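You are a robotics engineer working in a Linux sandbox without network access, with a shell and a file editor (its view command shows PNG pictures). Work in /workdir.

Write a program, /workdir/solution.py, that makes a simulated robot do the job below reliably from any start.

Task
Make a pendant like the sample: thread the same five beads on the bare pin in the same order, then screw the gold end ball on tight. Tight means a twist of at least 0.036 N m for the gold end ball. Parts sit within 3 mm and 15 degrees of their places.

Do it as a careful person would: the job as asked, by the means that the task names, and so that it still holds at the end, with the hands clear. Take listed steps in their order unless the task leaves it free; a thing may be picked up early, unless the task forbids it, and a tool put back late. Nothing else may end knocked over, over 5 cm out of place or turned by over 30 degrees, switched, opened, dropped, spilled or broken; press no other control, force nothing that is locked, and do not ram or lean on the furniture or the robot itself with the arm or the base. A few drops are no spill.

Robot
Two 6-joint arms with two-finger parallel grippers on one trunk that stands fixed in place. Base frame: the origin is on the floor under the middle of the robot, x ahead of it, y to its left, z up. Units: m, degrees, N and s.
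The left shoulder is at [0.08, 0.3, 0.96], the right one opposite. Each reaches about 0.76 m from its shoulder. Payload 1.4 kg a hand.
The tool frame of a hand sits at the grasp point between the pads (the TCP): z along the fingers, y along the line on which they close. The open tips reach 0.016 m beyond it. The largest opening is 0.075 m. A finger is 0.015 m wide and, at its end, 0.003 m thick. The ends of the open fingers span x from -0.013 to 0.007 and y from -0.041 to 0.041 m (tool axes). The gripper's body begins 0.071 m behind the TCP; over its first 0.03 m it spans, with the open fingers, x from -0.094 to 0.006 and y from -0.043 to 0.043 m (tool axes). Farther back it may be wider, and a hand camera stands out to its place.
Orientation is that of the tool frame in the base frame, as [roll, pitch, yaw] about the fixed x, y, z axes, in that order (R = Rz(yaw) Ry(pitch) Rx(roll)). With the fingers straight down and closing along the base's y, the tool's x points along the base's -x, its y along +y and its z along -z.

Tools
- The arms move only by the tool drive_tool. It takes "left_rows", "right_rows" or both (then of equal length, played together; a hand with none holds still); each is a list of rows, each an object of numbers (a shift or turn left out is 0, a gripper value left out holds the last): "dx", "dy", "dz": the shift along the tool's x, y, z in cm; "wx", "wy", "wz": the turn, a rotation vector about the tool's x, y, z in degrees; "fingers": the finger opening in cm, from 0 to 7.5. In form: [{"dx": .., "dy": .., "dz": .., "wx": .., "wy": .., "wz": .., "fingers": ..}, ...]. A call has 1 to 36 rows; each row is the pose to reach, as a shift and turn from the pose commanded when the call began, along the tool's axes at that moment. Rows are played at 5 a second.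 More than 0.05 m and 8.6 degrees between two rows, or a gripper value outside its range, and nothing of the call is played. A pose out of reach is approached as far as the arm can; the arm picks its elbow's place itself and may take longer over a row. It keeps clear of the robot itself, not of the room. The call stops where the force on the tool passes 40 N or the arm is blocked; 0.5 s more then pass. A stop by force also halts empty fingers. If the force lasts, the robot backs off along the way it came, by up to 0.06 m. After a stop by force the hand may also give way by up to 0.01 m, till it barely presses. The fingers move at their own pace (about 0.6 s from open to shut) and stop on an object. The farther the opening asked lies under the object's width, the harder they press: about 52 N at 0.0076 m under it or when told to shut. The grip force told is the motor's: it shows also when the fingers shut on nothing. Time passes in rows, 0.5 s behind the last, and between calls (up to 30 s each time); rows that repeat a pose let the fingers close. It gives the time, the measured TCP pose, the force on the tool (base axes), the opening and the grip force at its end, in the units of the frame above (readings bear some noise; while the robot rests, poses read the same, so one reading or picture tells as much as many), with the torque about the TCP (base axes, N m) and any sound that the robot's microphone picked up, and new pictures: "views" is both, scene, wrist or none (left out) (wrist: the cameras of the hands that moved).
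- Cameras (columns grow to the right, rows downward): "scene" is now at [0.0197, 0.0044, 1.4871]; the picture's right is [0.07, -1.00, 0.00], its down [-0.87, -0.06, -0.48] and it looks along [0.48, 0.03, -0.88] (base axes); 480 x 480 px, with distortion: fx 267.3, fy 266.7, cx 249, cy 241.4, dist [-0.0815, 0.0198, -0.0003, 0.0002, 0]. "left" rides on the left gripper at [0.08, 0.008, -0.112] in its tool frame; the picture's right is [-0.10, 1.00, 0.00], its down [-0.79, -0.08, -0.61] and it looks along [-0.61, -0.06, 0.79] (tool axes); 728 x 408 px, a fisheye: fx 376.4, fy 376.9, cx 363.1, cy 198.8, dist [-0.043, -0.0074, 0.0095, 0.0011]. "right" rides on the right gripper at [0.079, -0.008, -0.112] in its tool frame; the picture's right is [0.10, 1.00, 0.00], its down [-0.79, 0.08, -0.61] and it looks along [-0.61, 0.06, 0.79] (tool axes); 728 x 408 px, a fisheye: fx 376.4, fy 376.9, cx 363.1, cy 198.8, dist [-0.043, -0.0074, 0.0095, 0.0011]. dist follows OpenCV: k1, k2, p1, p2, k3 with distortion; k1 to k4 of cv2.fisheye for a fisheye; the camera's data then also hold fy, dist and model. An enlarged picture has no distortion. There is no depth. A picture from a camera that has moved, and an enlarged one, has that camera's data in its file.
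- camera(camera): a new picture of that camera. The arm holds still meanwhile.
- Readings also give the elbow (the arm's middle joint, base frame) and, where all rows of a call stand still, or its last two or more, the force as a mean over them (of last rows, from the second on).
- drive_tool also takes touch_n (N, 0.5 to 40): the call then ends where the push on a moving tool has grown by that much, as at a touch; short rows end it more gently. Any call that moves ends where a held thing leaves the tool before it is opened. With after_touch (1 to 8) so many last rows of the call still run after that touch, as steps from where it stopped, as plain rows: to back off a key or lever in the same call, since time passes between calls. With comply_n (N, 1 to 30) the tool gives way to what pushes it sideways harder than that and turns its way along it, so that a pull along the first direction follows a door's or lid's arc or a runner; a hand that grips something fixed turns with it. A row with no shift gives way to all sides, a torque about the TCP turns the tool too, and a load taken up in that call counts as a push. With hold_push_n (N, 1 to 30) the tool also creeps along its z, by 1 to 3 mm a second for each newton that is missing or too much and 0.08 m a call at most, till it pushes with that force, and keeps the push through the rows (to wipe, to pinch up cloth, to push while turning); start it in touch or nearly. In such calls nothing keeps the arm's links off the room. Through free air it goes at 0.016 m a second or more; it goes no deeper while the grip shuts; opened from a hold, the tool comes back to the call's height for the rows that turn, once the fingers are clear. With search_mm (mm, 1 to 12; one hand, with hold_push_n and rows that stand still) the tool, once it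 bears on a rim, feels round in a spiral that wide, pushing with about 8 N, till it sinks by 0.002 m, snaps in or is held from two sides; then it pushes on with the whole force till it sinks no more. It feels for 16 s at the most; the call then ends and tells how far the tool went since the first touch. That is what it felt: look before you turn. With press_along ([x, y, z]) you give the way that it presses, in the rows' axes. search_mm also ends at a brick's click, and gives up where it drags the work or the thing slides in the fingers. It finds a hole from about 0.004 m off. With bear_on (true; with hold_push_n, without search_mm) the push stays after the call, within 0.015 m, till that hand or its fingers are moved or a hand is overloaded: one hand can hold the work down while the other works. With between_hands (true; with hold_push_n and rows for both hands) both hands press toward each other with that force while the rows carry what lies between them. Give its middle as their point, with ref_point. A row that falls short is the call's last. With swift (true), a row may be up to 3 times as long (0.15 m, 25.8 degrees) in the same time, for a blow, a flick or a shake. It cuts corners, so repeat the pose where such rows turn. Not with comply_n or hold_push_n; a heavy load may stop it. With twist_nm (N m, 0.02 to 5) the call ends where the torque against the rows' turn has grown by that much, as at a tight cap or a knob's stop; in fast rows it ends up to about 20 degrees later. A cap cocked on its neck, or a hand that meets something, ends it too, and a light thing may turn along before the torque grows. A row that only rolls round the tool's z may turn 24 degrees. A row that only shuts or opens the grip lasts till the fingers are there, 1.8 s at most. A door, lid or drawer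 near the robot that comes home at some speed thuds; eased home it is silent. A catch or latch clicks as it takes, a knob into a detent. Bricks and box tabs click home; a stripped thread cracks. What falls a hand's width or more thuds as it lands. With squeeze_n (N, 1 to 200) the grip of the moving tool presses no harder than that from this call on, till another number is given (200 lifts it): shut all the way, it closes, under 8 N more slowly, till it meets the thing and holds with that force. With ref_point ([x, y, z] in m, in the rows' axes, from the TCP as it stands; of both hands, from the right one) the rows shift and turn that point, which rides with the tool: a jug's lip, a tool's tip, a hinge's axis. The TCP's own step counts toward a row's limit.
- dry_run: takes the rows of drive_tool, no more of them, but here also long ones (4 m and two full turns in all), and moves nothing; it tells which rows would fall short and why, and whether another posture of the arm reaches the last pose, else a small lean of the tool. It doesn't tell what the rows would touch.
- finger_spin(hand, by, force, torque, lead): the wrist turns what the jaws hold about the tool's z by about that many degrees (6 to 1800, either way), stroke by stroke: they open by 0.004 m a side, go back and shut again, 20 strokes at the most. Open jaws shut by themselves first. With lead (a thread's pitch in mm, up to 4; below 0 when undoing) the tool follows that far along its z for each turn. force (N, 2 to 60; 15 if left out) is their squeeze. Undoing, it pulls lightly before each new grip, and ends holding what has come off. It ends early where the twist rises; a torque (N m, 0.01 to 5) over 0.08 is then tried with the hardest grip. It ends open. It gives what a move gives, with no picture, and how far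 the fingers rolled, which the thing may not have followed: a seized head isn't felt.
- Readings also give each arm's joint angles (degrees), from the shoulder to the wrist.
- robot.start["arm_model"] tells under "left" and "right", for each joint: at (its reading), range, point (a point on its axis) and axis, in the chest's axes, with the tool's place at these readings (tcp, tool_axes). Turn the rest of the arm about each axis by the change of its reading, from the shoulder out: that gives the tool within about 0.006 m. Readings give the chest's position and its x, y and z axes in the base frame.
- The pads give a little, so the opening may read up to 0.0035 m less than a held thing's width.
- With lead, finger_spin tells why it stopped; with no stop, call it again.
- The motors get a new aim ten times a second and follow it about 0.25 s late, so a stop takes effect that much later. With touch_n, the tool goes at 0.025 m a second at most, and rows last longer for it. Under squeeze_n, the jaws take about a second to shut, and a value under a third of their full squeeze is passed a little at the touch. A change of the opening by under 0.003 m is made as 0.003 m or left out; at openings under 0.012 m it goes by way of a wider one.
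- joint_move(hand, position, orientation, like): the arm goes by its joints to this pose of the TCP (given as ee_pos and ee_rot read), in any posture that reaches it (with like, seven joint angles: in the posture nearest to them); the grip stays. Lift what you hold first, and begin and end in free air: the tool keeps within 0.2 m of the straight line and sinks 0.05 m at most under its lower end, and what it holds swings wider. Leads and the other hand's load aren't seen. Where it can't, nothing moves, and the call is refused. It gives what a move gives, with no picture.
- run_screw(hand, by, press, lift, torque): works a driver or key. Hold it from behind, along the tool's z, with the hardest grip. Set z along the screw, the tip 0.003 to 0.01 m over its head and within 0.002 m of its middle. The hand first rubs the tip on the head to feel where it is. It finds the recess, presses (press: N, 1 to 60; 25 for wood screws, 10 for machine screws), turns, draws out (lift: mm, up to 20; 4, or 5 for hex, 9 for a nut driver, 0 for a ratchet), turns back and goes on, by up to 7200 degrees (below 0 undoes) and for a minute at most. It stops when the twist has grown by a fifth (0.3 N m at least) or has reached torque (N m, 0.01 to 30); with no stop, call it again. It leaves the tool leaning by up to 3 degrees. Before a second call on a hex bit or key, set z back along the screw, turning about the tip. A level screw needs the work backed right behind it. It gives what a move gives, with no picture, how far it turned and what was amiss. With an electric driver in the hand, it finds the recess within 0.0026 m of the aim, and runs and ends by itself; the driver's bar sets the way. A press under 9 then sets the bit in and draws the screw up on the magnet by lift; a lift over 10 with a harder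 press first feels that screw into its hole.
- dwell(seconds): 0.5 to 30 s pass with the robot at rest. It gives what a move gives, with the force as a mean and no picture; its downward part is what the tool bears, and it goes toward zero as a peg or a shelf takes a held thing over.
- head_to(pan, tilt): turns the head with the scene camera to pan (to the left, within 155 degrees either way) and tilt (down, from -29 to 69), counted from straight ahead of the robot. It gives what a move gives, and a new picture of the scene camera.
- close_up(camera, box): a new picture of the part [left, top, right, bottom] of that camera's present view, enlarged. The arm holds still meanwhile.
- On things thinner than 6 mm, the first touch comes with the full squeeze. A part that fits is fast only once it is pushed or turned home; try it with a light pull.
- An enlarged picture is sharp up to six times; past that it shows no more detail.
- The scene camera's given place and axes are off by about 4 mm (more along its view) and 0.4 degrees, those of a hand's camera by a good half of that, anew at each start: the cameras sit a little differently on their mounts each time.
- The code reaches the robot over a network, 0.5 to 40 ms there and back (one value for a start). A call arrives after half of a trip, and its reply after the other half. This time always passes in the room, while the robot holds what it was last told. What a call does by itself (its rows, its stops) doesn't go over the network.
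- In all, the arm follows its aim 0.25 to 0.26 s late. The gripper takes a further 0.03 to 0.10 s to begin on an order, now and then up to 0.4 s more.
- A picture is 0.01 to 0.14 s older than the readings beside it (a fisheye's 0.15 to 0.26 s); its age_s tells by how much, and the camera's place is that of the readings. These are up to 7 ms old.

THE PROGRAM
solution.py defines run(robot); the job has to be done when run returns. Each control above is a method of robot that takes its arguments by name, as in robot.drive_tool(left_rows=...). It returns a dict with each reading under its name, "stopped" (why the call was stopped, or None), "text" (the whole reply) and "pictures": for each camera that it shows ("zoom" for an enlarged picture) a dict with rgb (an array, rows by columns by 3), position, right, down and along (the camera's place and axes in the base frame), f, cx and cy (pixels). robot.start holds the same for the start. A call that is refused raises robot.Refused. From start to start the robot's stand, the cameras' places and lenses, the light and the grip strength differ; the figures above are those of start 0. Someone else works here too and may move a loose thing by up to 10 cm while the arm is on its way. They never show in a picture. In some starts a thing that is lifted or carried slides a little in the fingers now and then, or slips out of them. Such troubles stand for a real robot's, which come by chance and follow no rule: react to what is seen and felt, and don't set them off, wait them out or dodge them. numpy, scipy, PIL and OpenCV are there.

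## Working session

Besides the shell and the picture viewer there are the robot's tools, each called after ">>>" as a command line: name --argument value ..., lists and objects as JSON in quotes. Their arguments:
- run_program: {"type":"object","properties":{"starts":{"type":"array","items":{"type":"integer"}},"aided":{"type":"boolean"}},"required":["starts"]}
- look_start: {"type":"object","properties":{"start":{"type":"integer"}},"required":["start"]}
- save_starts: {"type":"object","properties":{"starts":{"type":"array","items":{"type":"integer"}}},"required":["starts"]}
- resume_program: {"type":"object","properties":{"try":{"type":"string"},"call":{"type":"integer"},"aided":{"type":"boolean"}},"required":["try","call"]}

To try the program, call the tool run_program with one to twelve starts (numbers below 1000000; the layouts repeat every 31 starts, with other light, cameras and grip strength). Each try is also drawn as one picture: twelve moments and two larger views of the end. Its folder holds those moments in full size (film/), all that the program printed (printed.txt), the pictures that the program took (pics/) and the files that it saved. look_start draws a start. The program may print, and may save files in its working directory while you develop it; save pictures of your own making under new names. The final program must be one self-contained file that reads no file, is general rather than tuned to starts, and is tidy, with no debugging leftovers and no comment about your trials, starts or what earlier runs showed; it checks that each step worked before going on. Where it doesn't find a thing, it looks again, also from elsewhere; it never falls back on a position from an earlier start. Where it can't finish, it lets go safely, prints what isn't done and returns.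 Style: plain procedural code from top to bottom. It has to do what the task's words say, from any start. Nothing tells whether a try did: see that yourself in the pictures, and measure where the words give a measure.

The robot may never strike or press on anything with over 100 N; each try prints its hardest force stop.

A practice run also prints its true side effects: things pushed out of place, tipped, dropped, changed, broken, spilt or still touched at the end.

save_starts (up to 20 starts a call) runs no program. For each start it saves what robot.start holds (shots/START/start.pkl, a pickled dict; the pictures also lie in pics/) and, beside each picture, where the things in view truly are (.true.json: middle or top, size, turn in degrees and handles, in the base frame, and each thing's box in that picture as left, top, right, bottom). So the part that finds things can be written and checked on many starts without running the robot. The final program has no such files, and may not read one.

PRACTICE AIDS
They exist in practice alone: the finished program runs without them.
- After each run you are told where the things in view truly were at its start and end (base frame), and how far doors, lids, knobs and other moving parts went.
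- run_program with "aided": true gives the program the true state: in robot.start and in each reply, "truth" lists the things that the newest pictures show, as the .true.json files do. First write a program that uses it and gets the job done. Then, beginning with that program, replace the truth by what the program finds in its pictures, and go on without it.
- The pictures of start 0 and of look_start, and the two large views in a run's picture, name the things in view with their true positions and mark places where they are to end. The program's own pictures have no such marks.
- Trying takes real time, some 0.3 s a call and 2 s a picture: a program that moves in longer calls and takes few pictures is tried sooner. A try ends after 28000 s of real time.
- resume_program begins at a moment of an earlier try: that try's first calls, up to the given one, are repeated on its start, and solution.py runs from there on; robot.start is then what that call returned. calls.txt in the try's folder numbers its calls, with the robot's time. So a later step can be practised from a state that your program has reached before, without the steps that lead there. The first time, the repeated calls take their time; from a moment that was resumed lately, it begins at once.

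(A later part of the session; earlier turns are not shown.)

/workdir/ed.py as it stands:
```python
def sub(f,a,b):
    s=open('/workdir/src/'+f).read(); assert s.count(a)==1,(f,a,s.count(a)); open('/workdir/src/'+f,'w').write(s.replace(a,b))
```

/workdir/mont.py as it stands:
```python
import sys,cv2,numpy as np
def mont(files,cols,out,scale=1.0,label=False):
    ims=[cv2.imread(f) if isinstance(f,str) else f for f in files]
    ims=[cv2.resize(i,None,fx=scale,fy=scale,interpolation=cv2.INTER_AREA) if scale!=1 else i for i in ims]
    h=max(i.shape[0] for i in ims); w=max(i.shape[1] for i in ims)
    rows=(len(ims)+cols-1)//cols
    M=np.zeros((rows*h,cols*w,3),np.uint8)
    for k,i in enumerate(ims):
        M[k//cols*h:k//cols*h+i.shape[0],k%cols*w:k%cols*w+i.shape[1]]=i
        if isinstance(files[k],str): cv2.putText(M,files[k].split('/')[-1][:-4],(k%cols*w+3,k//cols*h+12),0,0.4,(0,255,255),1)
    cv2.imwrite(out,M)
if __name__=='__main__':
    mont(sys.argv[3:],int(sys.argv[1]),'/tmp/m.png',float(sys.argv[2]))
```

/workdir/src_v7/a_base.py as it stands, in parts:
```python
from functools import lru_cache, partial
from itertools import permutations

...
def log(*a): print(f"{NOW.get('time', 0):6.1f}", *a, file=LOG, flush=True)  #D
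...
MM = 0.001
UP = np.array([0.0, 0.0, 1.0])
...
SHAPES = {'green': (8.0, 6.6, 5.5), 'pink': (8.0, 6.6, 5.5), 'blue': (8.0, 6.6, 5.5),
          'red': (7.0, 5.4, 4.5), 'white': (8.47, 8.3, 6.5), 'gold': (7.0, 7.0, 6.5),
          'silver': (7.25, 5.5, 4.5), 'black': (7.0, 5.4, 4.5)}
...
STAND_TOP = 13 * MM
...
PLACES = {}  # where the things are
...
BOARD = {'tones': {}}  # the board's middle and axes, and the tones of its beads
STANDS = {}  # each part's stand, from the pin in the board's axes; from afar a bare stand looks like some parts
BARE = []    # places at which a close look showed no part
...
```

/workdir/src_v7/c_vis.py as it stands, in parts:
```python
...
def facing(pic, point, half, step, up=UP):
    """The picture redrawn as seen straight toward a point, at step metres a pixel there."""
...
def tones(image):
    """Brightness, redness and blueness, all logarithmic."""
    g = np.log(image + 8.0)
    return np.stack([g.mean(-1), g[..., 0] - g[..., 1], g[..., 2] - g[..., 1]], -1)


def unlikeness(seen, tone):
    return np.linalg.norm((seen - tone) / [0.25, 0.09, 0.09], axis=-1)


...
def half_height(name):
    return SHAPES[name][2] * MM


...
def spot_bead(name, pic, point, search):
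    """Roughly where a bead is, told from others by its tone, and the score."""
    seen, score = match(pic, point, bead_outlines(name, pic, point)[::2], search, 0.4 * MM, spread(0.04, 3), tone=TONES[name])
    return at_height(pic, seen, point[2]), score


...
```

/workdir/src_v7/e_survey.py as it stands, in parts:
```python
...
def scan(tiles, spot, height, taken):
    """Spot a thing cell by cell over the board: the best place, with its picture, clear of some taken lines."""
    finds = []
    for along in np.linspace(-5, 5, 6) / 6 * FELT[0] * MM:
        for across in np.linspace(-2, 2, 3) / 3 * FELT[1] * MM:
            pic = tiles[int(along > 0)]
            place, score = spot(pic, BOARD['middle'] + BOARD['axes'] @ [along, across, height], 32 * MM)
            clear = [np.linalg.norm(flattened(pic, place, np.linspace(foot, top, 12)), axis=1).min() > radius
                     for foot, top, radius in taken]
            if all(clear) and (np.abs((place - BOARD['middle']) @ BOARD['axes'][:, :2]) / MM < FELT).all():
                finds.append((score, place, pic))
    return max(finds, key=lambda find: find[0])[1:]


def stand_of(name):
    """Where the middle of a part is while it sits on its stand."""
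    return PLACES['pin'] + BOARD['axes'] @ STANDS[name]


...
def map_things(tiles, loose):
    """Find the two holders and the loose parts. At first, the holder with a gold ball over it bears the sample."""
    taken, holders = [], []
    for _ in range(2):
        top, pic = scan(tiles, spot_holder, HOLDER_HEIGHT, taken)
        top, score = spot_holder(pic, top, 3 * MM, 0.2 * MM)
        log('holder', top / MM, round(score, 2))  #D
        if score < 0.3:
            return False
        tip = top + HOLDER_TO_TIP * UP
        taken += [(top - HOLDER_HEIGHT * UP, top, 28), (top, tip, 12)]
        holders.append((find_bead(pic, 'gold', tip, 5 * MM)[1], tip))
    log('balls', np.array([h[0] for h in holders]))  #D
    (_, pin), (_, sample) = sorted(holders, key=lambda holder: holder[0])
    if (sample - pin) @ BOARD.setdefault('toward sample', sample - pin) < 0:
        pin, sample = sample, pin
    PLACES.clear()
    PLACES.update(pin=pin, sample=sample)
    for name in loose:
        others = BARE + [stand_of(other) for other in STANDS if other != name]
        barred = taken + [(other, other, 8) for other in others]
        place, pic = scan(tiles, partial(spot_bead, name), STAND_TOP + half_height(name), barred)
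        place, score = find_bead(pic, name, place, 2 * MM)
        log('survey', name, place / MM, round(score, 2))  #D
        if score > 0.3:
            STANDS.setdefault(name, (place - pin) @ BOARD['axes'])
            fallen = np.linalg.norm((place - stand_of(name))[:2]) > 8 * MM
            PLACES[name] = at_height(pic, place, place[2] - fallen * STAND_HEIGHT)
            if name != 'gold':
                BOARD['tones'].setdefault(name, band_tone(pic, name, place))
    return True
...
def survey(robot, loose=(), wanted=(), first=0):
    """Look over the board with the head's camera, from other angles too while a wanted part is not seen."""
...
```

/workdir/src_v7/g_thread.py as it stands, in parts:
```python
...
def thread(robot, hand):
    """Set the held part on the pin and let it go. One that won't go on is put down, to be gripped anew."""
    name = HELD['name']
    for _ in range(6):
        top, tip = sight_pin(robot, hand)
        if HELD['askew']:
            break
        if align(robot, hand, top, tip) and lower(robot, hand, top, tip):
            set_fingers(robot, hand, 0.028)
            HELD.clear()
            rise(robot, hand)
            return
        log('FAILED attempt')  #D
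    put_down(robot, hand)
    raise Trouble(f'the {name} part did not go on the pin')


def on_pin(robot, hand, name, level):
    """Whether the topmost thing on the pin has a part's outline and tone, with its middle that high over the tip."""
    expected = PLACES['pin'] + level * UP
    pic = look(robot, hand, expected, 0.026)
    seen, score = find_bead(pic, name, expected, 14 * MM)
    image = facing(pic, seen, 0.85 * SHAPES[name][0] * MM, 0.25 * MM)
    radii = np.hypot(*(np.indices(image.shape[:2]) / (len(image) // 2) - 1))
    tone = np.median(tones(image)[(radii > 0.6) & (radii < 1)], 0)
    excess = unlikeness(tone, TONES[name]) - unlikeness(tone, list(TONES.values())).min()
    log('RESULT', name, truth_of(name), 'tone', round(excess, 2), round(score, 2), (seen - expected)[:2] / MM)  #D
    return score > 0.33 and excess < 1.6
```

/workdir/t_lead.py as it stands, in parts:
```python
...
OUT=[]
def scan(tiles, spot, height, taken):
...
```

```bash
cd /workdir; cat src/h_screw.py src/i_main.py src/x16.py; cat t_lead.py; cat t_lead3.py; cat ed.py
```

```text
# ---------------------------------------------------------------- screwing

def sight_ball(robot, hand, ball, search):
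    """Look at the ball on the pin from the side. Gives the picture and the point of the ray to it."""
    pic = look(robot, hand, ball)
    seen, score = match(pic, ball, bead_outlines('gold', pic, ball), search, 0.2 * MM, spread(0.04, 5))
    seen, score = match(pic, seen, bead_outlines('gold', pic, seen), 0.6 * MM, 0.08 * MM, spread(0.03, 7), tag='ball')
    log('   ball', round(score, 2), np.array(view_axes(pic, ball)) @ (seen - ball) / MM, truth_of('gold'), truth_of('bare'))  #D
    if score < 0.25:
        raise Trouble('the gold ball is not on the pin')
    return pic, pic['position'] + unit(seen - pic['position']) * np.linalg.norm(ball - pic['position'])


def face_ball(robot, hand, ball, yaw):
    """Change to the posture that can turn about the pin, and fit the arm's model to it."""
    zero, sightings = ARMS[hand]['zero'], []
    swing(robot, hand, joints_for(hand, ball + 0.06 * UP, attitude(yaw), SIDE_JOINTS, GRASP) - zero, 0.04)
    for turn, height in ((0, 0.02), (STROKE, 0.012), (-STROKE, 0.012), (0, 0.012)):
        travel(robot, hand, [(ball + height * UP, attitude(yaw + turn))])
        settle(robot, hand, ARMS[hand]['aim'])
        sightings.append(record(hand, ball, *sight_ball(robot, hand, ball, 15 * MM)))
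        fit_zeros(hand, sightings, zero, 1)


def stroke(robot, hand, ball, yaw, aim, grasp, squeeze):
    """Grip the ball, turn it clockwise and let go. Gives the next aim, and the twist felt unless the grip was lost."""
    tool = attitude(yaw + STROKE)
    travel(robot, hand, [(aim, tool)], 0.026)
    for k in range(12):
        settle(robot, hand, path_through(hand, [(aim, tool)])[0])
        miss = sight_ball(robot, hand, ball, 6 * MM)[1] - true_pose(hand, grasp)[0]
        log('   miss', miss / MM, round(miss @ tool[:, 1] / MM, 1))  #D
        aim = aim + 0.5 * miss
        if np.linalg.norm(miss[:2]) < (1.5 + 0.1 * k) * MM and abs(miss[2]) < (2 + 0.1 * k) * MM:
            break
    set_fingers(robot, hand, 0, squeeze_n=squeeze)
    twists = []
    for turn in np.linspace(STROKE, -STROKE, 5)[1:]:
        if NOW[hand + '_opening'] < EMPTY or NOW['stopped']:
            break
        poses = line(aimed_pose(hand), (aim - 5 * MM * UP, attitude(yaw + turn)), 2 * MM)
        if not play(robot, hand, path_through(hand, poses + poses[-1:])):
            twists.append(NOW[hand + '_moment'][2])
    log('twist', squeeze, twists, NOW[hand + '_wrist_force'], (true_pose(hand, grasp)[0] - ball) / MM)  #D
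    set_fingers(robot, hand, 0.026)
    return aim, np.mean(twists) if len(twists) == 4 else None


def screw(robot, hand, twists):
    """Turn the ball stroke by stroke, till the fingers slip on it at several times the twist asked for."""
    ball = PLACES['pin'] + 1 * MM * UP
    yaw = heading(hand, ball)
    face_ball(robot, hand, ball, yaw)
    aim, grasp = ball, GRASP
    for _ in range(45 - len(twists)):
        aim, twist = stroke(robot, hand, ball, yaw, aim, grasp, 10 if len(twists) < 4 else 25)
        log('STROKE', len(twists), twist and round(twist, 3))  #D
        if twist is None:
            grasp = np.maximum(grasp - [0, 0, 0.8 * MM], 0.75 * GRASP)
            continue
        twists.append(twist)
        if len(twists) > 6 and min(twists[-2:]) > np.median(twists[:-2]) + 0.05:
            return
    raise Trouble('the gold ball did not come tight')


# ---------------------------------------------------------------- the job

def prepare(robot):
    wake(robot)
    for hand in OTHER:
        place, tool = true_pose(hand)
        travel(robot, hand, [(place + 0.09 * UP, tool)], 0.034)
        calibrated = calibrate_mount(robot, hand)
        park(robot, hand)
        if not (calibrated or calibrate_mount(robot, hand)):
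            raise Trouble(f'the {hand} camera does not show its fingertips')


def read_sample(robot):
    for first in range(len(HEAD_VIEWS)):
        survey(robot, SHAPES, SHAPES, first)
        order = read_stack(robot, PLACES['sample'])
        if order:
            return order
    raise Trouble('the beads of the sample could not be told')


def hand_for(name, hands):
    """Of some hands, the one that has room by a part and has to stretch least for it and for the pin."""
    def ease(hand):
        elbows = [overhead(hand, above(PLACES.get(thing, PLACES['pin'])))[2] for thing in ('pin', name)]
        room = roomiest(hand, name)[0] if name in PLACES and on_felt(name) else 0
        return min(elbows) + 0.2 * max(elbows) + 20 * room / MM
    return max(hands, key=ease)


def bring(robot, hand):
    """Bring a hand over the board, with the other out of its way."""
    park(robot, OTHER[hand])
    arm = ARMS[hand]
    if arm['parked']:
        arm['parked'] = False
        if arm['sightings']:
            swing(robot, hand, overhead(hand, over_pin(hand, 0.05)))
        else:
            register(robot, hand)


def register_hands(robot, parts):
    """Fit each hand that is needed to the board, while all the parts are still there to be seen."""
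    for _ in range(3):
        try:
            for hand in reversed(dict.fromkeys(hand_for(name, OTHER) for name in parts)):
                bring(robot, hand)
            return
        except Trouble as trouble:
            print(f'{trouble}; looking again')
            survey(robot, SHAPES, parts)
    raise Trouble('the hands did not find the board')


def add_part(robot, name, threaded):
    """Put a part on the pin over those that are threaded; the ball is screwed tight too.

    After a mishap the board is looked over anew, and the work goes on from where the part is then.
    """
    level = BALL_SEAT if name == 'gold' else 2 * sum(map(half_height, threaded)) + half_height(name) - PIN_LENGTH
    twists = []
    for attempt in range(6):
        try:
            if attempt or name not in PLACES:
                loose = [part for part in SHAPES if part not in threaded + [HELD.get('name')]]
                survey(robot, loose, [] if HELD else [name], attempt // 2)
            hand = HELD['hand'] if HELD else hand_for(name, [hand for hand in OTHER if ARMS[hand]['sightings']])
            log('HAND', name, hand)  #D
            bring(robot, hand)
            if HELD or not (attempt and on_pin(robot, hand, name, level)):
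                if not HELD:
                    pick(robot, hand, name)
                thread(robot, hand)
                twists.clear()
                if not on_pin(robot, hand, name, level):
                    raise Trouble(f'the {name} part did not stay on the pin')
            if name == 'gold':
                store('placed', hand=hand)  #D
                screw(robot, hand, twists)
            return
        except (Trouble, robot.Refused) as trouble:
            print(f'{trouble}; looking again')
            log('TROUBLE', trouble)  #D
            if HELD and NOW[HELD['hand'] + '_opening'] < EMPTY:
                HELD.clear()
    raise Trouble(f'the {name} part could not be put in its place')


def check_pendant(robot, order):
    for first in range(len(HEAD_VIEWS)):
        survey(robot, first=first)
        if read_stack(robot, PLACES['pin']) == order:
            return
    raise Trouble('the pendant does not look like the sample')


def let_go(robot):
    """Set a held part down, and take the hands away."""
    for hand in OTHER:
        try:
            if HELD.get('hand') == hand:
                bring(robot, hand)
                put_down(robot, hand)
            set_fingers(robot, hand, 0.03)
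            park(robot, hand)
        except (Trouble, robot.Refused) as trouble:
            print(f'the {hand} hand could not be taken away: {trouble}')


def run(robot):
    parts, threaded = ['the five beads', 'gold'], []
    try:
        prepare(robot)
        order = read_sample(robot)
        parts = order + ['gold']
        LAST['pin'] = true_pin(robot); log('map error', (PLACES['pin'] - LAST['pin']) / MM)  #D
        register_hands(robot, parts)
        for name in parts:
            add_part(robot, name, threaded)
            threaded.append(name)
        check_pendant(robot, order)
        print('Done:', ', '.join(order), 'and the gold ball, screwed tight.')
    except (Trouble, robot.Refused) as trouble:
        let_go(robot)
        print(f'Not done: {trouble}.')
        if threaded != parts:
            print('Still to be put in place:', ', '.join(parts[len(threaded):]), 'end ball.')
def truth_of(name):
    for t in NOW.get('seen truth') or []:
        if name in t['name']: return ((np.array(t['centre'])-LAST['pin'])/MM).round().astype(int).tolist(),t.get('tilt')
def store(name,**k):
    pickle.dump((ARMS,PLACES,BOARD,LAST,k),open(name+'.pkl','wb')); log('STORED',name)
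def true_pin(robot):
    T={t['name']:np.array(t['centre']) for t in robot.start.get('truth',[])}
    if 'sample pendant' in T: return np.r_[T['sample pendant'][:2]-[0.05,-0.135],0.896]
    return np.r_[(PLACES['pin'][:2]/0.025).round()*0.025,0.896]
import sys
exec(open('/workdir/off.py').read().replace("'/tmp/off'","'/tmp/off'+sys.argv[1]"))
keep=lambda *a:None
def tiles_of(d,which):
    sc=sorted(glob.glob(d+'/pics/*_scene.png'),key=lambda f:int(os.path.basename(f).split('_')[0]))[which]; k=int(os.path.basename(sc).split('_')[0])
    return [zoom(f'{d}/pics/{k+i:03d}_zoom.png') for i in (1,2,3)]
OUT=[]
def scan(tiles, spot, height, taken):
    finds = []
    for along in np.linspace(-5, 5, 6) / 6 * FELT[0] * MM:
        for across in np.linspace(-2, 2, 3) / 3 * FELT[1] * MM:
            pic = tiles[int(along > 0)]
            place, score = spot(pic, BOARD['middle'] + BOARD['axes'] @ [along, across, height], 32 * MM)
            clear = [np.linalg.norm(flattened(pic, place, np.linspace(foot, top, 12)), axis=1).min() > radius for foot, top, radius in taken]
            if all(clear) and (np.abs((place - BOARD['middle']) @ BOARD['axes'][:, :2]) / MM < FELT).all():
                finds.append((score, place, pic))
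    finds.sort(key=lambda f:-f[0]); sec=[f for f in finds if np.linalg.norm(f[1]-finds[0][1])>0.02][0]
    OUT.append(f"{getattr(spot,'args',['hol'])[0][:3]} {finds[0][0]:.2f}/{sec[0]:.2f}")
    return finds[0][1:]
for d in (sorted(glob.glob('/workdir/runs/03[78]_start*'))+sorted(glob.glob('/workdir/runs/043_start*')))[int(sys.argv[1])::2]:
    for w in (1,2,3):
        try: a=tiles_of(d,w); break
        except Exception: pass
    NOW['chest position']=[0,0,.96]; BOARD.clear(); BOARD['tones']={}; STANDS.clear(); OUT.clear()
    find_board(a[0]) and map_things(a[1:],SHAPES)
    print(d.split('start')[1].rjust(5),' '.join(OUT[1:]),flush=True)
import pickle,numpy as np
np.set_printoptions(precision=2,suppress=True,linewidth=200)
A={**pickle.load(open('/tmp/lead0.pkl','rb')),**pickle.load(open('/tmp/lead1.pkl','rb'))}
for n in A['10']:
    t=np.array([a[n][0] for a in A.values()]); s=np.array([a[n][1] for a in A.values()])
    print(n,'true min',t.min(0)[[0,1,2,3,4,7]],'max',t.max(0)[[0,1,2,3,4,7]],'felt',t[:,8:].mean(0),t[:,8:].std(0))
    for k in np.argsort(t[:,0]/s[:,0])[:(7 if n in('silver','black') else 1)]: print('    ',t[k,:2],s[k,:8])
    for nm,f in (('spot',lambda r:r[:,0]),('fine',lambda r:r[:,1]),('spot*share',lambda r:r[:,0]*r[:,7])):
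        r=[f(a[n])[0]/f(a[n])[1:].max() for a in A.values()]
        print('   ',nm,np.sort(r)[[0,1,2,len(r)//2]],end='')
    print()
def sub(f,a,b):
    s=open('/workdir/src/'+f).read(); assert s.count(a)==1,(f,a,s.count(a)); open('/workdir/src/'+f,'w').write(s.replace(a,b))
```

```bash
cd /workdir; cat t_lead2.py; cat off.py; nproc
```

```text
import sys
exec(open('/workdir/off.py').read().replace("'/tmp/off'","'/tmp/off'+sys.argv[1]"))
keep=lambda *a:None
def tiles_of(d,which):
    sc=sorted(glob.glob(d+'/pics/*_scene.png'),key=lambda f:int(os.path.basename(f).split('_')[0]))[which]; k=int(os.path.basename(sc).split('_')[0])
    return [zoom(f'{d}/pics/{k+i:03d}_zoom.png') for i in (1,2,3)]
OUT=[]
def scan(tiles, spot, height, taken):
    finds = []
    for along in np.linspace(-5, 5, 6) / 6 * FELT[0] * MM:
        for across in np.linspace(-2, 2, 3) / 3 * FELT[1] * MM:
            pic = tiles[int(along > 0)]
            place, score = spot(pic, BOARD['middle'] + BOARD['axes'] @ [along, across, height], 32 * MM)
            clear = [np.linalg.norm(flattened(pic, place, np.linspace(foot, top, 12)), axis=1).min() > radius for foot, top, radius in taken]
            if all(clear) and (np.abs((place - BOARD['middle']) @ BOARD['axes'][:, :2]) / MM < FELT).all():
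                finds.append((score, place, pic))
    finds.sort(key=lambda f:-f[0]); name=getattr(spot,'args',['hol'])[0]
    if name in ('silver','black','white','gold'):
        rows=[]
        for sc,pl,pic in [finds[0]]+[f for f in finds if np.linalg.norm(f[1]-finds[0][1])>0.02][:4]:
            image = facing(pic, pl, 0.85 * SHAPES[name][0] * MM, 0.25 * MM)
            radii = np.hypot(*(np.indices(image.shape[:2]) / (len(image) // 2) - 1))
            tone = np.median(tones(image)[(radii > 0.6) & (radii < 1)], 0)
            image = facing(pic, pl, 13 * MM, 0.5 * MM); radii = np.hypot(*(np.indices(image.shape[:2]) / (len(image) // 2) - 1))
            ring=tones(image)[(radii > 0.77) & (radii < 1)]
            felt=np.median(tones(facing(pic,BOARD['middle'],0.08,2*MM)),(0,1))
            rows.append(np.r_[sc,find_bead(pic,name,pl,2*MM)[1],np.median(ring,0)-felt,((pl-BOARD['middle'])/MM)[:2],(unlikeness(ring,felt)<1.3).mean(),felt])
        OUT.append((name,np.array(rows)))
    return finds[0][1:]
ALL={}
for d in (sorted(glob.glob('/workdir/runs/03[78]_start*'))+sorted(glob.glob('/workdir/runs/043_start*')))[int(sys.argv[1])::2]:
    for w in (1,2,3):
        try: a=tiles_of(d,w); break
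        except Exception: pass
    NOW['chest position']=[0,0,.96]; BOARD.clear(); BOARD['tones']={}; STANDS.clear(); OUT.clear()
    find_board(a[0]) and map_things(a[1:],SHAPES)
    ALL[d.split('start')[1]]=dict(OUT)
pickle.dump(ALL,open(f'/tmp/lead{sys.argv[1]}.pkl','wb'))
import os,sys,glob,json,shutil
sys.path.insert(0,'/workdir')
from vis0 import load,pixel_ray
from mont import mont
shutil.rmtree('/tmp/off',ignore_errors=True); os.makedirs('/tmp/off'); os.chdir('/tmp/off')
exec(''.join(open('/workdir/src/'+f).read() for f in sorted(os.listdir('/workdir/src')) if f[1]=='_' and f[0]<'x'))
def show(cols,scale,pat='*'): mont([cv2.imread(f) for f in sorted(glob.glob(f'/tmp/off/d*{pat}.jpg'))],cols,'/tmp/m.png',scale)
def zoom(f):
    d=json.load(open(f[:-3]+'json')); d={k:(np.array(v) if isinstance(v,list) else v) for k,v in d.items()}; d['rgb']=cv2.imread(f)[:,:,::-1]; return d
2
```

```bash
cd /workdir; cat > /tmp/e.py <<'EOF'
import sys; sys.path.insert(0,'/workdir')
from ed import sub
sub('g_thread.py',"    for _ in range(6):\n        top, tip = sight_pin","    for _ in range(9):\n        top, tip = sight_pin")
sub('g_thread.py','''    image = facing(pic, seen, 0.85 * SHAPES[name][0] * MM, 0.25 * MM)
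    radii = np.hypot(*(np.indices(image.shape[:2]) / (len(image) // 2) - 1))
    tone = np.median(tones(image)[(radii > 0.6) & (radii < 1)], 0)
''','''    tone = np.median(ring_tones(pic, seen, 0.85 * SHAPES[name][0] * MM, 0.6), 0)
''')
sub('c_vis.py','''def unlikeness(seen, tone):''','''def ring_tones(pic, point, radius, inner):
    """The tones round a point, from the share inner of a radius out to it."""
    image = facing(pic, point, radius, 0.25 * MM)
    radii = np.hypot(*(np.indices(image.shape[:2]) / (len(image) // 2) - 1))
    return tones(image)[(radii > inner) & (radii < 1)]


def unlikeness(seen, tone):''')
sub('e_survey.py','''def stand_of(name):''','''def spot_loose(name, pic, point, search):
    """Roughly where a loose part is, and the score; it counts only as far as felt lies round it."""
    place, score = spot_bead(name, pic, point, search)
    felt = np.median(tones(facing(pic, BOARD['middle'], 0.08, 2 * MM)), (0, 1))
    return place, score * np.mean(unlikeness(ring_tones(pic, place, 13 * MM, 0.77), felt) < 1.3)


def stand_of(name):''')
sub('e_survey.py','''        others = BARE + [stand_of(other) for other in STANDS if other != name]
        barred = taken + [(other, other, 8) for other in others]
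        place, pic = scan(tiles, partial(spot_bead, name), STAND_TOP + half_height(name), barred)
''','''        others = BARE + [stand_of(other) for other in STANDS if other != name]
        barred = taken + [(other - STAND_TOP * UP, other, 8) for other in others]
        place, pic = scan(tiles, partial(spot_loose, name), STAND_TOP + half_height(name), barred)
''')
EOF
python3 /tmp/e.py && (python3 t_lead.py 0 > /tmp/l0.txt 2>&1 & python3 t_lead.py 1 > /tmp/l1.txt 2>&1; wait); cat /tmp/l0.txt /tmp/l1.txt
```

```text
Traceback (most recent call last):
  File "/workdir/t_lead.py", line 25, in <module>
    find_board(a[0]) and map_things(a[1:],SHAPES)
                         ~~~~~~~~~~^^^^^^^^^^^^^^
  File "<string>", line 703, in map_things
  File "/workdir/t_lead.py", line 17, in scan
    finds.sort(key=lambda f:-f[0]); sec=[f for f in finds if np.linalg.norm(f[1]-finds[0][1])>0.02][0]
                                        ~~~~~~~~~~~~~~~~~~~~~~~~~~~~~~~~~~~~~~~~~~~~~~~~~~~~~~~~~~~^^^
IndexError: list index out of range
Traceback (most recent call last):
  File "/workdir/t_lead.py", line 25, in <module>
    find_board(a[0]) and map_things(a[1:],SHAPES)
                         ~~~~~~~~~~^^^^^^^^^^^^^^
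  File "<string>", line 703, in map_things
  File "/workdir/t_lead.py", line 17, in scan
    finds.sort(key=lambda f:-f[0]); sec=[f for f in finds if np.linalg.norm(f[1]-finds[0][1])>0.02][0]
                                        ~~~~~~~~~~~~~~~~~~~~~~~~~~~~~~~~~~~~~~~~~~~~~~~~~~~~~~~~~~~^^^
IndexError: list index out of range
```

```bash
cd /workdir; cat src/[a-i]_*.py | sed -n 698,706p; python3 - <<'EOF'
import os
print([f for f in sorted(os.listdir('/workdir/src')) if f[1]=='_' and f[0]<'x'])
EOF
sed -i 's/finds.sort(key=lambda f:-f\[0\]); sec=/print(len(finds),[(round(f[0],2),(f[1]*1000).round()) for f in finds][:3]) if len(sys.argv)>2 else 0; finds.sort(key=lambda f:-f[0]); sec=/' t_lead.py; timeout 100 python3 t_lead.py 0 v 2>&1 | head -20
```

```text
    PLACES.clear()
    PLACES.update(pin=pin, sample=sample)
    for name in loose:
        others = BARE + [stand_of(other) for other in STANDS if other != name]
        barred = taken + [(other - STAND_TOP * UP, other, 8) for other in others]
        place, pic = scan(tiles, partial(spot_loose, name), STAND_TOP + half_height(name), barred)
        place, score = find_bead(pic, name, place, 2 * MM)
        log('survey', name, place / MM, round(score, 2))  #D
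        if score > 0.3:
['a_base.py', 'b_arm.py', 'c_vis.py', 'd_cal.py', 'e_survey.py', 'f_pick.py', 'g_thread.py', 'h_screw.py', 'i_main.py']
15 [(0.61, array([522., -91., 834.])), (0.46, array([511., -91., 834.])), (0.39, array([ 386., -119.,  834.]))]
11 [(0.61, array([522., -91., 834.])), (0.46, array([511., -91., 834.])), (0.39, array([ 386., -119.,  834.]))]
12 [(np.float64(0.01), array([ 424., -112.,  825.])), (np.float64(0.0), array([478., -61., 825.])), (np.float64(0.01), array([422., -66., 825.]))]
11 [(np.float64(0.0), array([ 475., -134.,  825.])), (np.float64(0.01), array([ 413., -112.,  825.])), (np.float64(0.01), array([457., -79., 825.]))]
8 [(np.float64(0.01), array([ 545., -129.,  825.])), (np.float64(0.01), array([456., -59., 825.])), (np.float64(0.01), array([426., -63., 825.]))]
9 [(np.float64(0.01), array([ 414., -111.,  824.])), (np.float64(0.0), array([563., -82., 824.])), (np.float64(0.51), array([423., -22., 824.]))]
7 [(np.float64(0.07), array([ 476., -103.,  826.])), (np.float64(0.2), array([ 424., -111.,  826.])), (np.float64(0.19), array([419., -66., 826.]))]
7 [(np.float64(0.44), array([ 424., -112.,  826.])), (np.float64(0.01), array([563., -82., 826.])), (np.float64(0.07), array([422., -67., 826.]))]
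7 [(np.float64(0.1), array([475., -95., 824.])), (np.float64(0.4), array([423., -67., 824.])), (np.float64(0.05), array([557.,  18., 824.]))]
2 [(np.float64(0.35), array([425., 108., 824.])), (np.float64(0.37), array([425., 108., 824.]))]
Traceback (most recent call last):
  File "/workdir/t_lead.py", line 25, in <module>
    find_board(a[0]) and map_things(a[1:],SHAPES)
                         ~~~~~~~~~~^^^^^^^^^^^^^^
  File "<string>", line 703, in map_things
  File "/workdir/t_lead.py", line 17, in scan
    print(len(finds),[(round(f[0],2),(f[1]*1000).round()) for f in finds][:3]) if len(sys.argv)>2 else 0; finds.sort(key=lambda f:-f[0]); sec=[f for f in finds if np.linalg.norm(f[1]-finds[0][1])>0.02][0]
                                                                                                                                              ~~~~~~~~~~~~~~~~~~~~~~~~~~~~~~~~~~~~~~~~~~~~~~~~~~~~~~~~~~~^^^
IndexError: list index out of range
```

```bash
cd /workdir; cat > /tmp/e.py <<'EOF'
import sys; sys.path.insert(0,'/workdir')
from ed import sub
sub('e_survey.py','''    """Spot a thing cell by cell over the board: the best place, with its picture, clear of some taken lines."""
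''','''    """Spot a thing cell by cell over the board, clear of some taken lines: the best place, if any, and its picture."""
''')
sub('e_survey.py',"    return max(finds, key=lambda find: find[0])[1:]\n","    return max(finds, key=lambda find: find[0])[1:] if finds else (None, None)\n")
sub('e_survey.py','''HOLDER_HEIGHT, taken)
''','''HOLDER_HEIGHT, taken)
        if top is None:
            return False
''')
sub('e_survey.py','''half_height(name), barred)
''','''half_height(name), barred)
        if place is None:
            continue
''')
sub('i_main.py','''        survey(robot, SHAPES, SHAPES, first)
''','''        STANDS.clear()
        BOARD['tones'].clear()
        survey(robot, SHAPES, SHAPES, first)
''')
EOF
python3 /tmp/e.py
python3 - <<'EOF'
s=open('/workdir/t_lead.py').read()
s=s.replace("sec=[f for f in finds if np.linalg.norm(f[1]-finds[0][1])>0.02][0]","sec=([f for f in finds if np.linalg.norm(f[1]-finds[0][1])>0.02]+[(0,)])[0]")
s=s.replace("print(d.split('start')[1].rjust(5),' '.join(OUT[1:]),flush=True)","print(d.split('start')[1].rjust(5),' '.join(OUT[1:]),len(PLACES),round(max(np.linalg.norm((PLACES[n]-PLACES['pin'])[:2]/MM-OFF[n]) for n in OFF),1),flush=True)")
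s=s.replace("OUT=[]","OUT=[]\nOFF=dict(black=(-45,65),blue=(-45,110),silver=(-50,-110),gold=(-50,-155),green=(30,110),pink=(30,155),red=(-50,-65),white=(-45,155))")
open('/workdir/t_lead.py','w').write(s)
EOF
(python3 t_lead.py 0 > /tmp/l0.txt 2>&1 & python3 t_lead.py 1 > /tmp/l1.txt 2>&1; wait); cat /tmp/l0.txt /tmp/l1.txt
```

```text
   10 hol 0.61/0.39 gre 0.51/0.02 pin 0.51/0.17 blu 0.55/0.01 red 0.51/0.01 whi 0.59/0.20 gol 0.44/0.07 sil 0.40/0.14 bla 0.37/0.00 10 2.8
   12 hol 0.61/0.39 gre 0.56/0.02 pin 0.56/0.15 blu 0.59/0.01 red 0.52/0.01 whi 0.65/0.24 gol 0.45/0.21 sil 0.38/0.18 bla 0.39/0.17 10 1.4
   15 hol 0.60/0.35 gre 0.53/0.02 pin 0.55/0.18 blu 0.57/0.02 red 0.56/0.01 whi 0.65/0.27 gol 0.45/0.09 sil 0.38/0.09 bla 0.32/0.07 10 2.0
   19 hol 0.64/0.40 gre 0.54/0.02 pin 0.56/0.20 blu 0.56/0.02 red 0.54/0.01 whi 0.62/0.23 gol 0.46/0.13 sil 0.42/0.16 bla 0.35/0.05 10 1.7
   23 hol 0.61/0.36 gre 0.52/0.02 pin 0.53/0.20 blu 0.56/0.02 red 0.52/0.01 whi 0.63/0.23 gol 0.47/0.07 sil 0.43/0.10 bla 0.32/0.00 10 1.6
   27 hol 0.62/0.34 gre 0.50/0.02 pin 0.51/0.23 blu 0.54/0.02 red 0.50/0.01 whi 0.61/0.20 gol 0.40/0.05 sil 0.38/0.14 bla 0.37/0.17 10 3.1
 1003 hol 0.62/0.39 gre 0.52/0.02 pin 0.52/0.18 blu 0.56/0.02 red 0.53/0.01 whi 0.61/0.22 gol 0.47/0.09 sil 0.42/0.13 bla 0.30/0.00 10 0.8
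  257 hol 0.64/0.37 gre 0.54/0.02 pin 0.55/0.19 blu 0.58/0.01 red 0.55/0.01 whi 0.63/0.27 gol 0.46/0.12 sil 0.41/0.13 bla 0.35/0.00 10 1.2
 5210 hol 0.60/0.41 gre 0.54/0.02 pin 0.53/0.21 blu 0.53/0.02 red 0.53/0.01 whi 0.60/0.23 gol 0.45/0.06 sil 0.36/0.14 bla 0.37/0.16 10 0.9
 1062 hol 0.55/0.35 gre 0.55/0.02 pin 0.54/0.16 blu 0.56/0.01 red 0.54/0.01 whi 0.64/0.23 gol 0.47/0.09 sil 0.41/0.19 bla 0.40/0.00 10 1.0
 3087 hol 0.53/0.38 gre 0.52/0.02 pin 0.56/0.18 blu 0.57/0.01 red 0.54/0.01 whi 0.63/0.29 gol 0.46/0.16 sil 0.44/0.17 bla 0.33/0.07 10 0.8
 4031 hol 0.59/0.34 gre 0.49/0.02 pin 0.49/0.17 blu 0.55/0.01 red 0.53/0.01 whi 0.56/0.20 gol 0.46/0.07 sil 0.38/0.10 bla 0.37/0.00 10 2.2
  498 hol 0.62/0.39 gre 0.51/0.02 pin 0.53/0.21 blu 0.54/0.03 red 0.54/0.01 whi 0.58/0.21 gol 0.44/0.04 sil 0.32/0.07 bla 0.34/0.06 10 1.5
  686 hol 0.67/0.41 gre 0.53/0.02 pin 0.55/0.23 blu 0.55/0.02 red 0.54/0.01 whi 0.62/0.26 gol 0.45/0.05 sil 0.40/0.10 bla 0.34/0.04 10 2.1
  874 hol 0.60/0.39 gre 0.57/0.02 pin 0.57/0.19 blu 0.59/0.01 red 0.58/0.01 whi 0.65/0.31 gol 0.48/0.20 sil 0.42/0.17 bla 0.36/0.00 10 1.2
   11 hol 0.62/0.43 gre 0.54/0.02 pin 0.55/0.09 blu 0.59/0.01 red 0.56/0.01 whi 0.63/0.32 gol 0.44/0.19 sil 0.42/0.12 bla 0.36/0.00 10 1.2
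   14 hol 0.56/0.34 gre 0.56/0.02 pin 0.57/0.10 blu 0.60/0.01 red 0.56/0.01 whi 0.65/0.32 gol 0.43/0.16 sil 0.42/0.10 bla 0.33/0.06 10 1.0
   16 hol 0.60/0.25 gre 0.50/0.02 pin 0.53/0.26 blu 0.54/0.02 red 0.51/0.00 whi 0.59/0.23 gol 0.45/0.08 sil 0.42/0.14 bla 0.32/0.00 10 2.0
   22 hol 0.59/0.36 gre 0.47/0.02 pin 0.47/0.29 blu 0.52/0.02 red 0.49/0.01 whi 0.58/0.26 gol 0.39/0.04 sil 0.40/0.11 bla 0.36/0.00 10 1.3
   24 hol 0.58/0.38 gre 0.53/0.03 pin 0.55/0.12 blu 0.58/0.02 red 0.54/0.01 whi 0.64/0.28 gol 0.47/0.13 sil 0.41/0.17 bla 0.36/0.08 10 1.1
    8 hol 0.61/0.34 gre 0.53/0.02 pin 0.54/0.12 blu 0.57/0.01 red 0.53/0.01 whi 0.60/0.24 gol 0.44/0.20 sil 0.37/0.14 bla 0.35/0.06 10 1.1
  131 hol 0.62/0.36 gre 0.53/0.02 pin 0.54/0.14 blu 0.57/0.02 red 0.53/0.01 whi 0.63/0.23 gol 0.45/0.10 sil 0.41/0.11 bla 0.37/0.00 10 2.7
   41 hol 0.63/0.42 gre 0.52/0.02 pin 0.52/0.22 blu 0.52/0.02 red 0.53/0.01 whi 0.60/0.22 gol 0.46/0.04 sil 0.40/0.19 bla 0.35/0.00 10 2.4
77777 hol 0.60/0.36 gre 0.52/0.02 pin 0.54/0.20 blu 0.58/0.02 red 0.54/0.01 whi 0.63/0.33 gol 0.45/0.06 sil 0.45/0.13 bla 0.35/0.00 10 1.3
 2157 hol 0.50/0.41 gre 0.53/0.02 pin 0.54/0.13 blu 0.58/0.01 red 0.54/0.01 whi 0.62/0.29 gol 0.46/0.16 sil 0.39/0.11 bla 0.35/0.15 10 0.9
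  310 hol 0.63/0.36 gre 0.56/0.02 pin 0.54/0.19 blu 0.57/0.02 red 0.55/0.01 whi 0.64/0.24 gol 0.46/0.07 sil 0.38/0.18 bla 0.38/0.00 10 1.3
  404 hol 0.64/0.29 gre 0.54/0.02 pin 0.56/0.13 blu 0.59/0.01 red 0.55/0.01 whi 0.63/0.30 gol 0.46/0.16 sil 0.46/0.12 bla 0.39/0.00 10 1.0
  592 hol 0.62/0.39 gre 0.53/0.02 pin 0.55/0.23 blu 0.57/0.02 red 0.53/0.01 whi 0.65/0.27 gol 0.47/0.10 sil 0.44/0.14 bla 0.31/0.04 10 1.8
  780 hol 0.60/0.39 gre 0.54/0.02 pin 0.54/0.21 blu 0.56/0.02 red 0.55/0.00 whi 0.61/0.23 gol 0.47/0.08 sil 0.40/0.13 bla 0.40/0.23 10 2.5
  968 hol 0.63/0.19 gre 0.51/0.02 pin 0.50/0.14 blu 0.54/0.01 red 0.51/0.01 whi 0.60/0.22 gol 0.45/0.15 sil 0.44/0.17 bla 0.34/0.00 10 1.2
```

```bash
cd /workdir; python3 - <<'EOF'
import glob,re,collections,numpy as np
S=collections.defaultdict(list)
for f in glob.glob('runs/03[78]_start*/dbg.txt')+glob.glob('runs/043_start*/dbg.txt'):
    for l in open(f):
        m=re.search(r'survey (\w+) \[.*\] ([\d.]+)',l)
        if m: S[m[1]].append(float(m[2]))
for k,v in S.items(): print(k,len(v),np.sort(v)[:5],np.median(v))
EOF
cat marg.py | head -40; python3 marg.py 043; which pyflakes flake8; python3 -m pyflakes --version
```

```text
green 30 [0.58 0.59 0.59 0.61 0.62] 0.65
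pink 30 [0.57 0.6  0.6  0.62 0.62] 0.67
blue 33 [0.64 0.65 0.66 0.67 0.67] 0.69
red 33 [0.6  0.61 0.63 0.63 0.63] 0.66
white 30 [0.68 0.7  0.74 0.74 0.76] 0.8
gold 30 [0.48 0.5  0.54 0.54 0.54] 0.565
silver 30 [0.39 0.44 0.44 0.44 0.45] 0.51
black 30 [0.4  0.4  0.41 0.41 0.42] 0.46
import sys,re,glob,numpy as np
def nums(s): return [float(x) for x in re.findall(r'-?\d+\.?\d*',s.replace('np.float64','').replace('np.float32',''))]
M={}
def add(k,v,d): M.setdefault(k,[]).append((v,d))
for pat in sys.argv[1:]:
  for d in sorted(glob.glob('/workdir/runs/'+pat+'*')):
    t=d.split('_start')[1]; L=[l[7:].strip() for l in open(d+'/dbg.txt').read().split('\n')]
    st=[l for l in L if l.startswith('stack')]
    for k,l in enumerate(st):
        n=nums(l); key='sample' if k==0 else 'final'
        add(key+' ball',n[0],t); add(key+' misfit',n[1],t); add(key+' lead',round(n[2]-n[1],2),t)
    picks=0; tw=[]
    for l in L:
        n=nums(l)
        if l.startswith('mount'): add('mount scale',round(n[3],3),t); add('mount shift',round(np.linalg.norm(n[:3]),1),t)
        if l.startswith('survey'): add('survey '+l.split()[1],n[-1],t)
        if l.startswith('holder ['): add('holder' if abs(n[0])>100 else 'register holder',n[-1],t)
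        if l.startswith('holder [') and abs(n[0])<100: add('register dz',n[2],t)
        if l.startswith('board'): add('board ratio',round(n[0]/n[1],2),t)
        if l.startswith('first'): add('first score',n[0],t); add('first off',round(np.hypot(n[1],n[2]),1),t); picks=0
        if l.startswith('pick'): picks+=1; add('pick score',n[4],t)
        if l.startswith('gripped'): add('picks',picks,t)
        if l.startswith('pin '): add('pin holder',n[2],t); add('pin z',n[3],t); add('lean',round(np.hypot(n[4],n[5]),1),t); add('tip',n[6],t); add('pin off',round(np.hypot(n[0],n[1]),1),t)
        if l.startswith('gap'): add('land holder',nums(l.split('holder')[1])[0],t); add('held score',nums(l.split('held')[1])[3],t)
        if l.startswith('mouth'): add('mouth',n[0],t); add('tilt',round(np.hypot(n[1],n[2])),t)
        if l.startswith('RESULT'): add('release score',n[-3],t); add('release tone',n[-4],t); add('release off',round(np.hypot(*n[-2:]),1),t)
        if l.startswith('ball '): add('ball score',n[0],t)
        if l.startswith('STROKE'): tw.append(n[1] if len(n)>1 else None)
        if l.startswith('TROUBLE'): print(t,l)
    add('fails',sum(l.startswith('FAILED') for l in L),t); add('lost grips',tw.count(None),t); tw=[x for x in tw if x is not None]
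    if len(tw)>8: add('strokes',len(tw),t); add('free max',max(tw[:-3]),t); add('tight',tw[-1],t)
for k,v in M.items():
    v.sort(); print(f'{k:16s} n={len(v):3d} low',' '.join(f'{a}({b})' for a,b in v[:2]),'| med',v[len(v)//2][0],'| high',' '.join(f'{a}({b})' for a,b in v[-2:]))
sample ball      n= 12 low 0.31(2157) 0.32(3087) | med 0.48 | high 0.5(780) 0.51(1062)
sample misfit    n= 12 low 0.32(780) 0.32(968) | med 0.44 | high 0.51(498) 0.62(310)
sample lead      n= 12 low 0.23(4031) 0.27(1062) | med 0.36 | high 0.45(874) 0.47(2157)
final ball       n= 12 low 0.55(498) 0.55(592) | med 0.6 | high 0.61(686) 0.66(310)
final misfit     n= 12 low 0.31(3087) 0.33(2157) | med 0.55 | high 0.78(1062) 0.87(310)
final lead       n= 12 low 0.19(4031) 0.23(1062) | med 0.3 | high 0.43(2157) 0.46(3087)
mount scale      n= 24 low 0.966(686) 0.98(3087) | med 1.006 | high 1.039(874) 1.05(2157)
mount shift      n= 24 low 0.7(780) 1.5(310) | med 3.5 | high 7.0(686) 8.2(2157)
board ratio      n= 48 low 0.99(3087) 0.99(310) | med 1.0 | high 1.01(968) 1.02(968)
holder           n= 48 low 0.56(2157) 0.58(1062) | med 0.71 | high 0.78(686) 0.8(404)
survey green     n= 12 low 0.59(4031) 0.61(968) | med 0.67 | high 0.68(310) 0.69(874)
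survey pink      n= 12 low 0.6(4031) 0.6(968) | med 0.68 | high 0.7(3087) 0.72(874)
survey blue      n= 12 low 0.66(498) 0.67(4031) | med 0.7 | high 0.73(2157) 0.73(874)
survey red       n= 12 low 0.63(968) 0.64(4031) | med 0.67 | high 0.68(874) 0.69(2157)
survey white     n= 12 low 0.68(4031) 0.76(498) | med 0.81 | high 0.83(3087) 0.84(874)
survey gold      n= 12 low 0.55(310) 0.55(498) | med 0.58 | high 0.6(780) 0.61(2157)
survey silver    n= 12 low 0.39(498) 0.44(4031) | med 0.51 | high 0.56(968) 0.57(404)
survey black     n= 12 low 0.42(592) 0.42(968) | med 0.46 | high 0.5(780) 0.53(310)
register holder  n= 20 low 0.66(498) 0.69(310) | med 0.75 | high 0.78(780) 0.79(2157)
register dz      n= 20 low -1.77(498) -1.74(686) | med 0.11 | high 2.43(498) 4.56(1062)
first score      n= 72 low 0.52(3087) 0.58(968) | med 0.76 | high 0.87(968) 0.88(1062)
first off        n= 72 low 0.3(874) 0.4(968) | med 2.8 | high 7.6(874) 7.9(686)
pick score       n=258 low 0.56(4031) 0.57(3087) | med 0.72 | high 0.8(968) 0.81(968)
picks            n= 72 low 2(1062) 2(1062) | med 3 | high 7(780) 8(2157)
pin holder       n= 91 low 0.62(498) 0.67(310) | med 0.74 | high 0.79(874) 0.8(2157)
pin z            n= 91 low -2.4(1062) -2.4(780) | med 0.0 | high 2.9(968) 2.9(968)
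lean             n= 91 low 0.1(404) 0.2(498) | med 0.6 | high 1.5(686) 1.5(686)
tip              n= 91 low 0.46(498) 0.48(874) | med 0.62 | high 0.72(686) 0.73(686)
pin off          n= 91 low 0.1(1062) 0.1(1062) | med 1.1 | high 2.8(968) 2.9(968)
mouth            n= 60 low 0.47(780) 0.5(310) | med 0.63 | high 0.68(4031) 0.68(874)
tilt             n= 60 low 0(2157) 0(2157) | med 1 | high 7(3087) 7(686)
land holder      n=862 low 0.57(310) 0.57(310) | med 0.75 | high 0.83(3087) 0.83(3087)
held score       n=862 low 0.43(780) 0.44(1062) | med 0.53 | high 0.65(686) 0.66(592)
release score    n= 72 low 0.52(498) 0.56(2157) | med 0.71 | high 0.79(968) 0.82(498)
release tone     n= 72 low 0.0(1062) 0.0(1062) | med 0.0 | high 0.26(310) 0.34(686)
release off      n= 72 low 0.1(498) 0.2(498) | med 1.6 | high 3.3(686) 3.3(874)
ball score       n=413 low 0.32(498) 0.34(4031) | med 0.44 | high 0.52(310) 0.52(310)
fails            n= 12 low 0(3087) 0(498) | med 1 | high 3(780) 5(592)
lost grips       n= 12 low 0(1062) 0(2157) | med 0 | high 1(4031) 1(404)
strokes          n= 12 low 20(310) 20(4031) | med 21 | high 23(874) 24(498)
free max         n= 12 low 0.04(3087) 0.052(2157) | med 0.06 | high 0.118(498) 0.13(874)
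tight            n= 12 low 0.108(592) 0.12(498) | med 0.135 | high 0.155(310) 0.158(4031)which: no pyflakes in (/usr/local/sbin:/usr/local/bin:/usr/sbin:/usr/bin:/sbin:/bin)
which: no flake8 in (/usr/local/sbin:/usr/local/bin:/usr/sbin:/usr/bin:/sbin:/bin)
python3.13: No module named pyflakes
```

```bash
cd /workdir; cat > /tmp/e.py <<'EOF'
import sys; sys.path.insert(0,'/workdir')
from ed import sub
sub('a_base.py','from functools import lru_cache, partial\n','''"""Make a pendant like the sample: thread its five beads on the bare pin and screw the gold ball on tight.

The head's camera maps the board and reads the sample. The arms' readings are too coarse for a bead's bore,
so each part is picked and threaded under the hand's own camera, looking straight down on it.
"""
from functools import lru_cache, partial
''')
EOF
python3 /tmp/e.py
cat > final.py <<'EOF'
import glob,re,ast,sys,builtins
s=''.join(open(f).read() for f in sorted(glob.glob('/workdir/src/[a-i]_*.py')))
s=''.join(l for l in s.splitlines(True) if not l.rstrip().endswith('#D'))
s=re.sub(r", tag=(None|name|'\w+')","",s)
assert 'tag' not in re.findall(r'\w+',s) and 'log(' not in s.replace('np.log(','')
tree=ast.parse(s)
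loads={n.id for n in ast.walk(tree) if isinstance(n,ast.Name) and isinstance(n.ctx,ast.Load)}
top=set()
for n in tree.body:
    if isinstance(n,(ast.FunctionDef,ast.ClassDef)): top.add(n.name)
    elif isinstance(n,ast.Assign): top|={m.id for t in n.targets for m in ast.walk(t) if isinstance(m,ast.Name)}
    elif isinstance(n,(ast.Import,ast.ImportFrom)): top|={a.asname or a.name for a in n.names}
print('unused top:',top-loads-{'run'})
for f in tree.body:
    if isinstance(f,ast.FunctionDef):
        st={n.id for n in ast.walk(f) if isinstance(n,ast.Name) and isinstance(n.ctx,ast.Store)}|{a.arg for a in ast.walk(f) if isinstance(a,ast.arg)}|{n.name for n in ast.walk(f) if isinstance(n,(ast.FunctionDef,ast.ExceptHandler)) and n is not f and n.name}
        ld={n.id for n in ast.walk(f) if isinstance(n,ast.Name) and isinstance(n.ctx,ast.Load)}
        if st-ld-{'_'}: print(f.name,'unused',st-ld-{'_'})
        if ld-st-top-set(dir(builtins)): print(f.name,'UNDEFINED',ld-st-top-set(dir(builtins)))
        if st&top: print(f.name,'shadows',st&top)
print('long lines',[i+1 for i,l in enumerate(s.split('\n')) if len(l)>120], 'lines',s.count('\n'))
open(sys.argv[1] if len(sys.argv)>1 else '/workdir/solution.py','w').write(s)
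EOF
python3 final.py /tmp/final_preview.py; awk 'length>120' /tmp/final_preview.py
```

```text
unused top: {'crossing'}
bead_outlines shadows {'half_height'}
spot_holder shadows {'lower'}
track_holder shadows {'lower'}
watch_part unused {'score'}
long lines [447, 459] lines 1143
    return [np.c_[rim * (1 + FLUTE_DEPTH * np.cos(wave))[:, None], angle + FLUTES * FLUTE_DEPTH * np.sin(wave), np.ones(96)]
    seen, score = match(pic, point, bead_outlines(name, pic, point)[::2], search, 0.4 * MM, spread(0.04, 3), tone=TONES[name])
```

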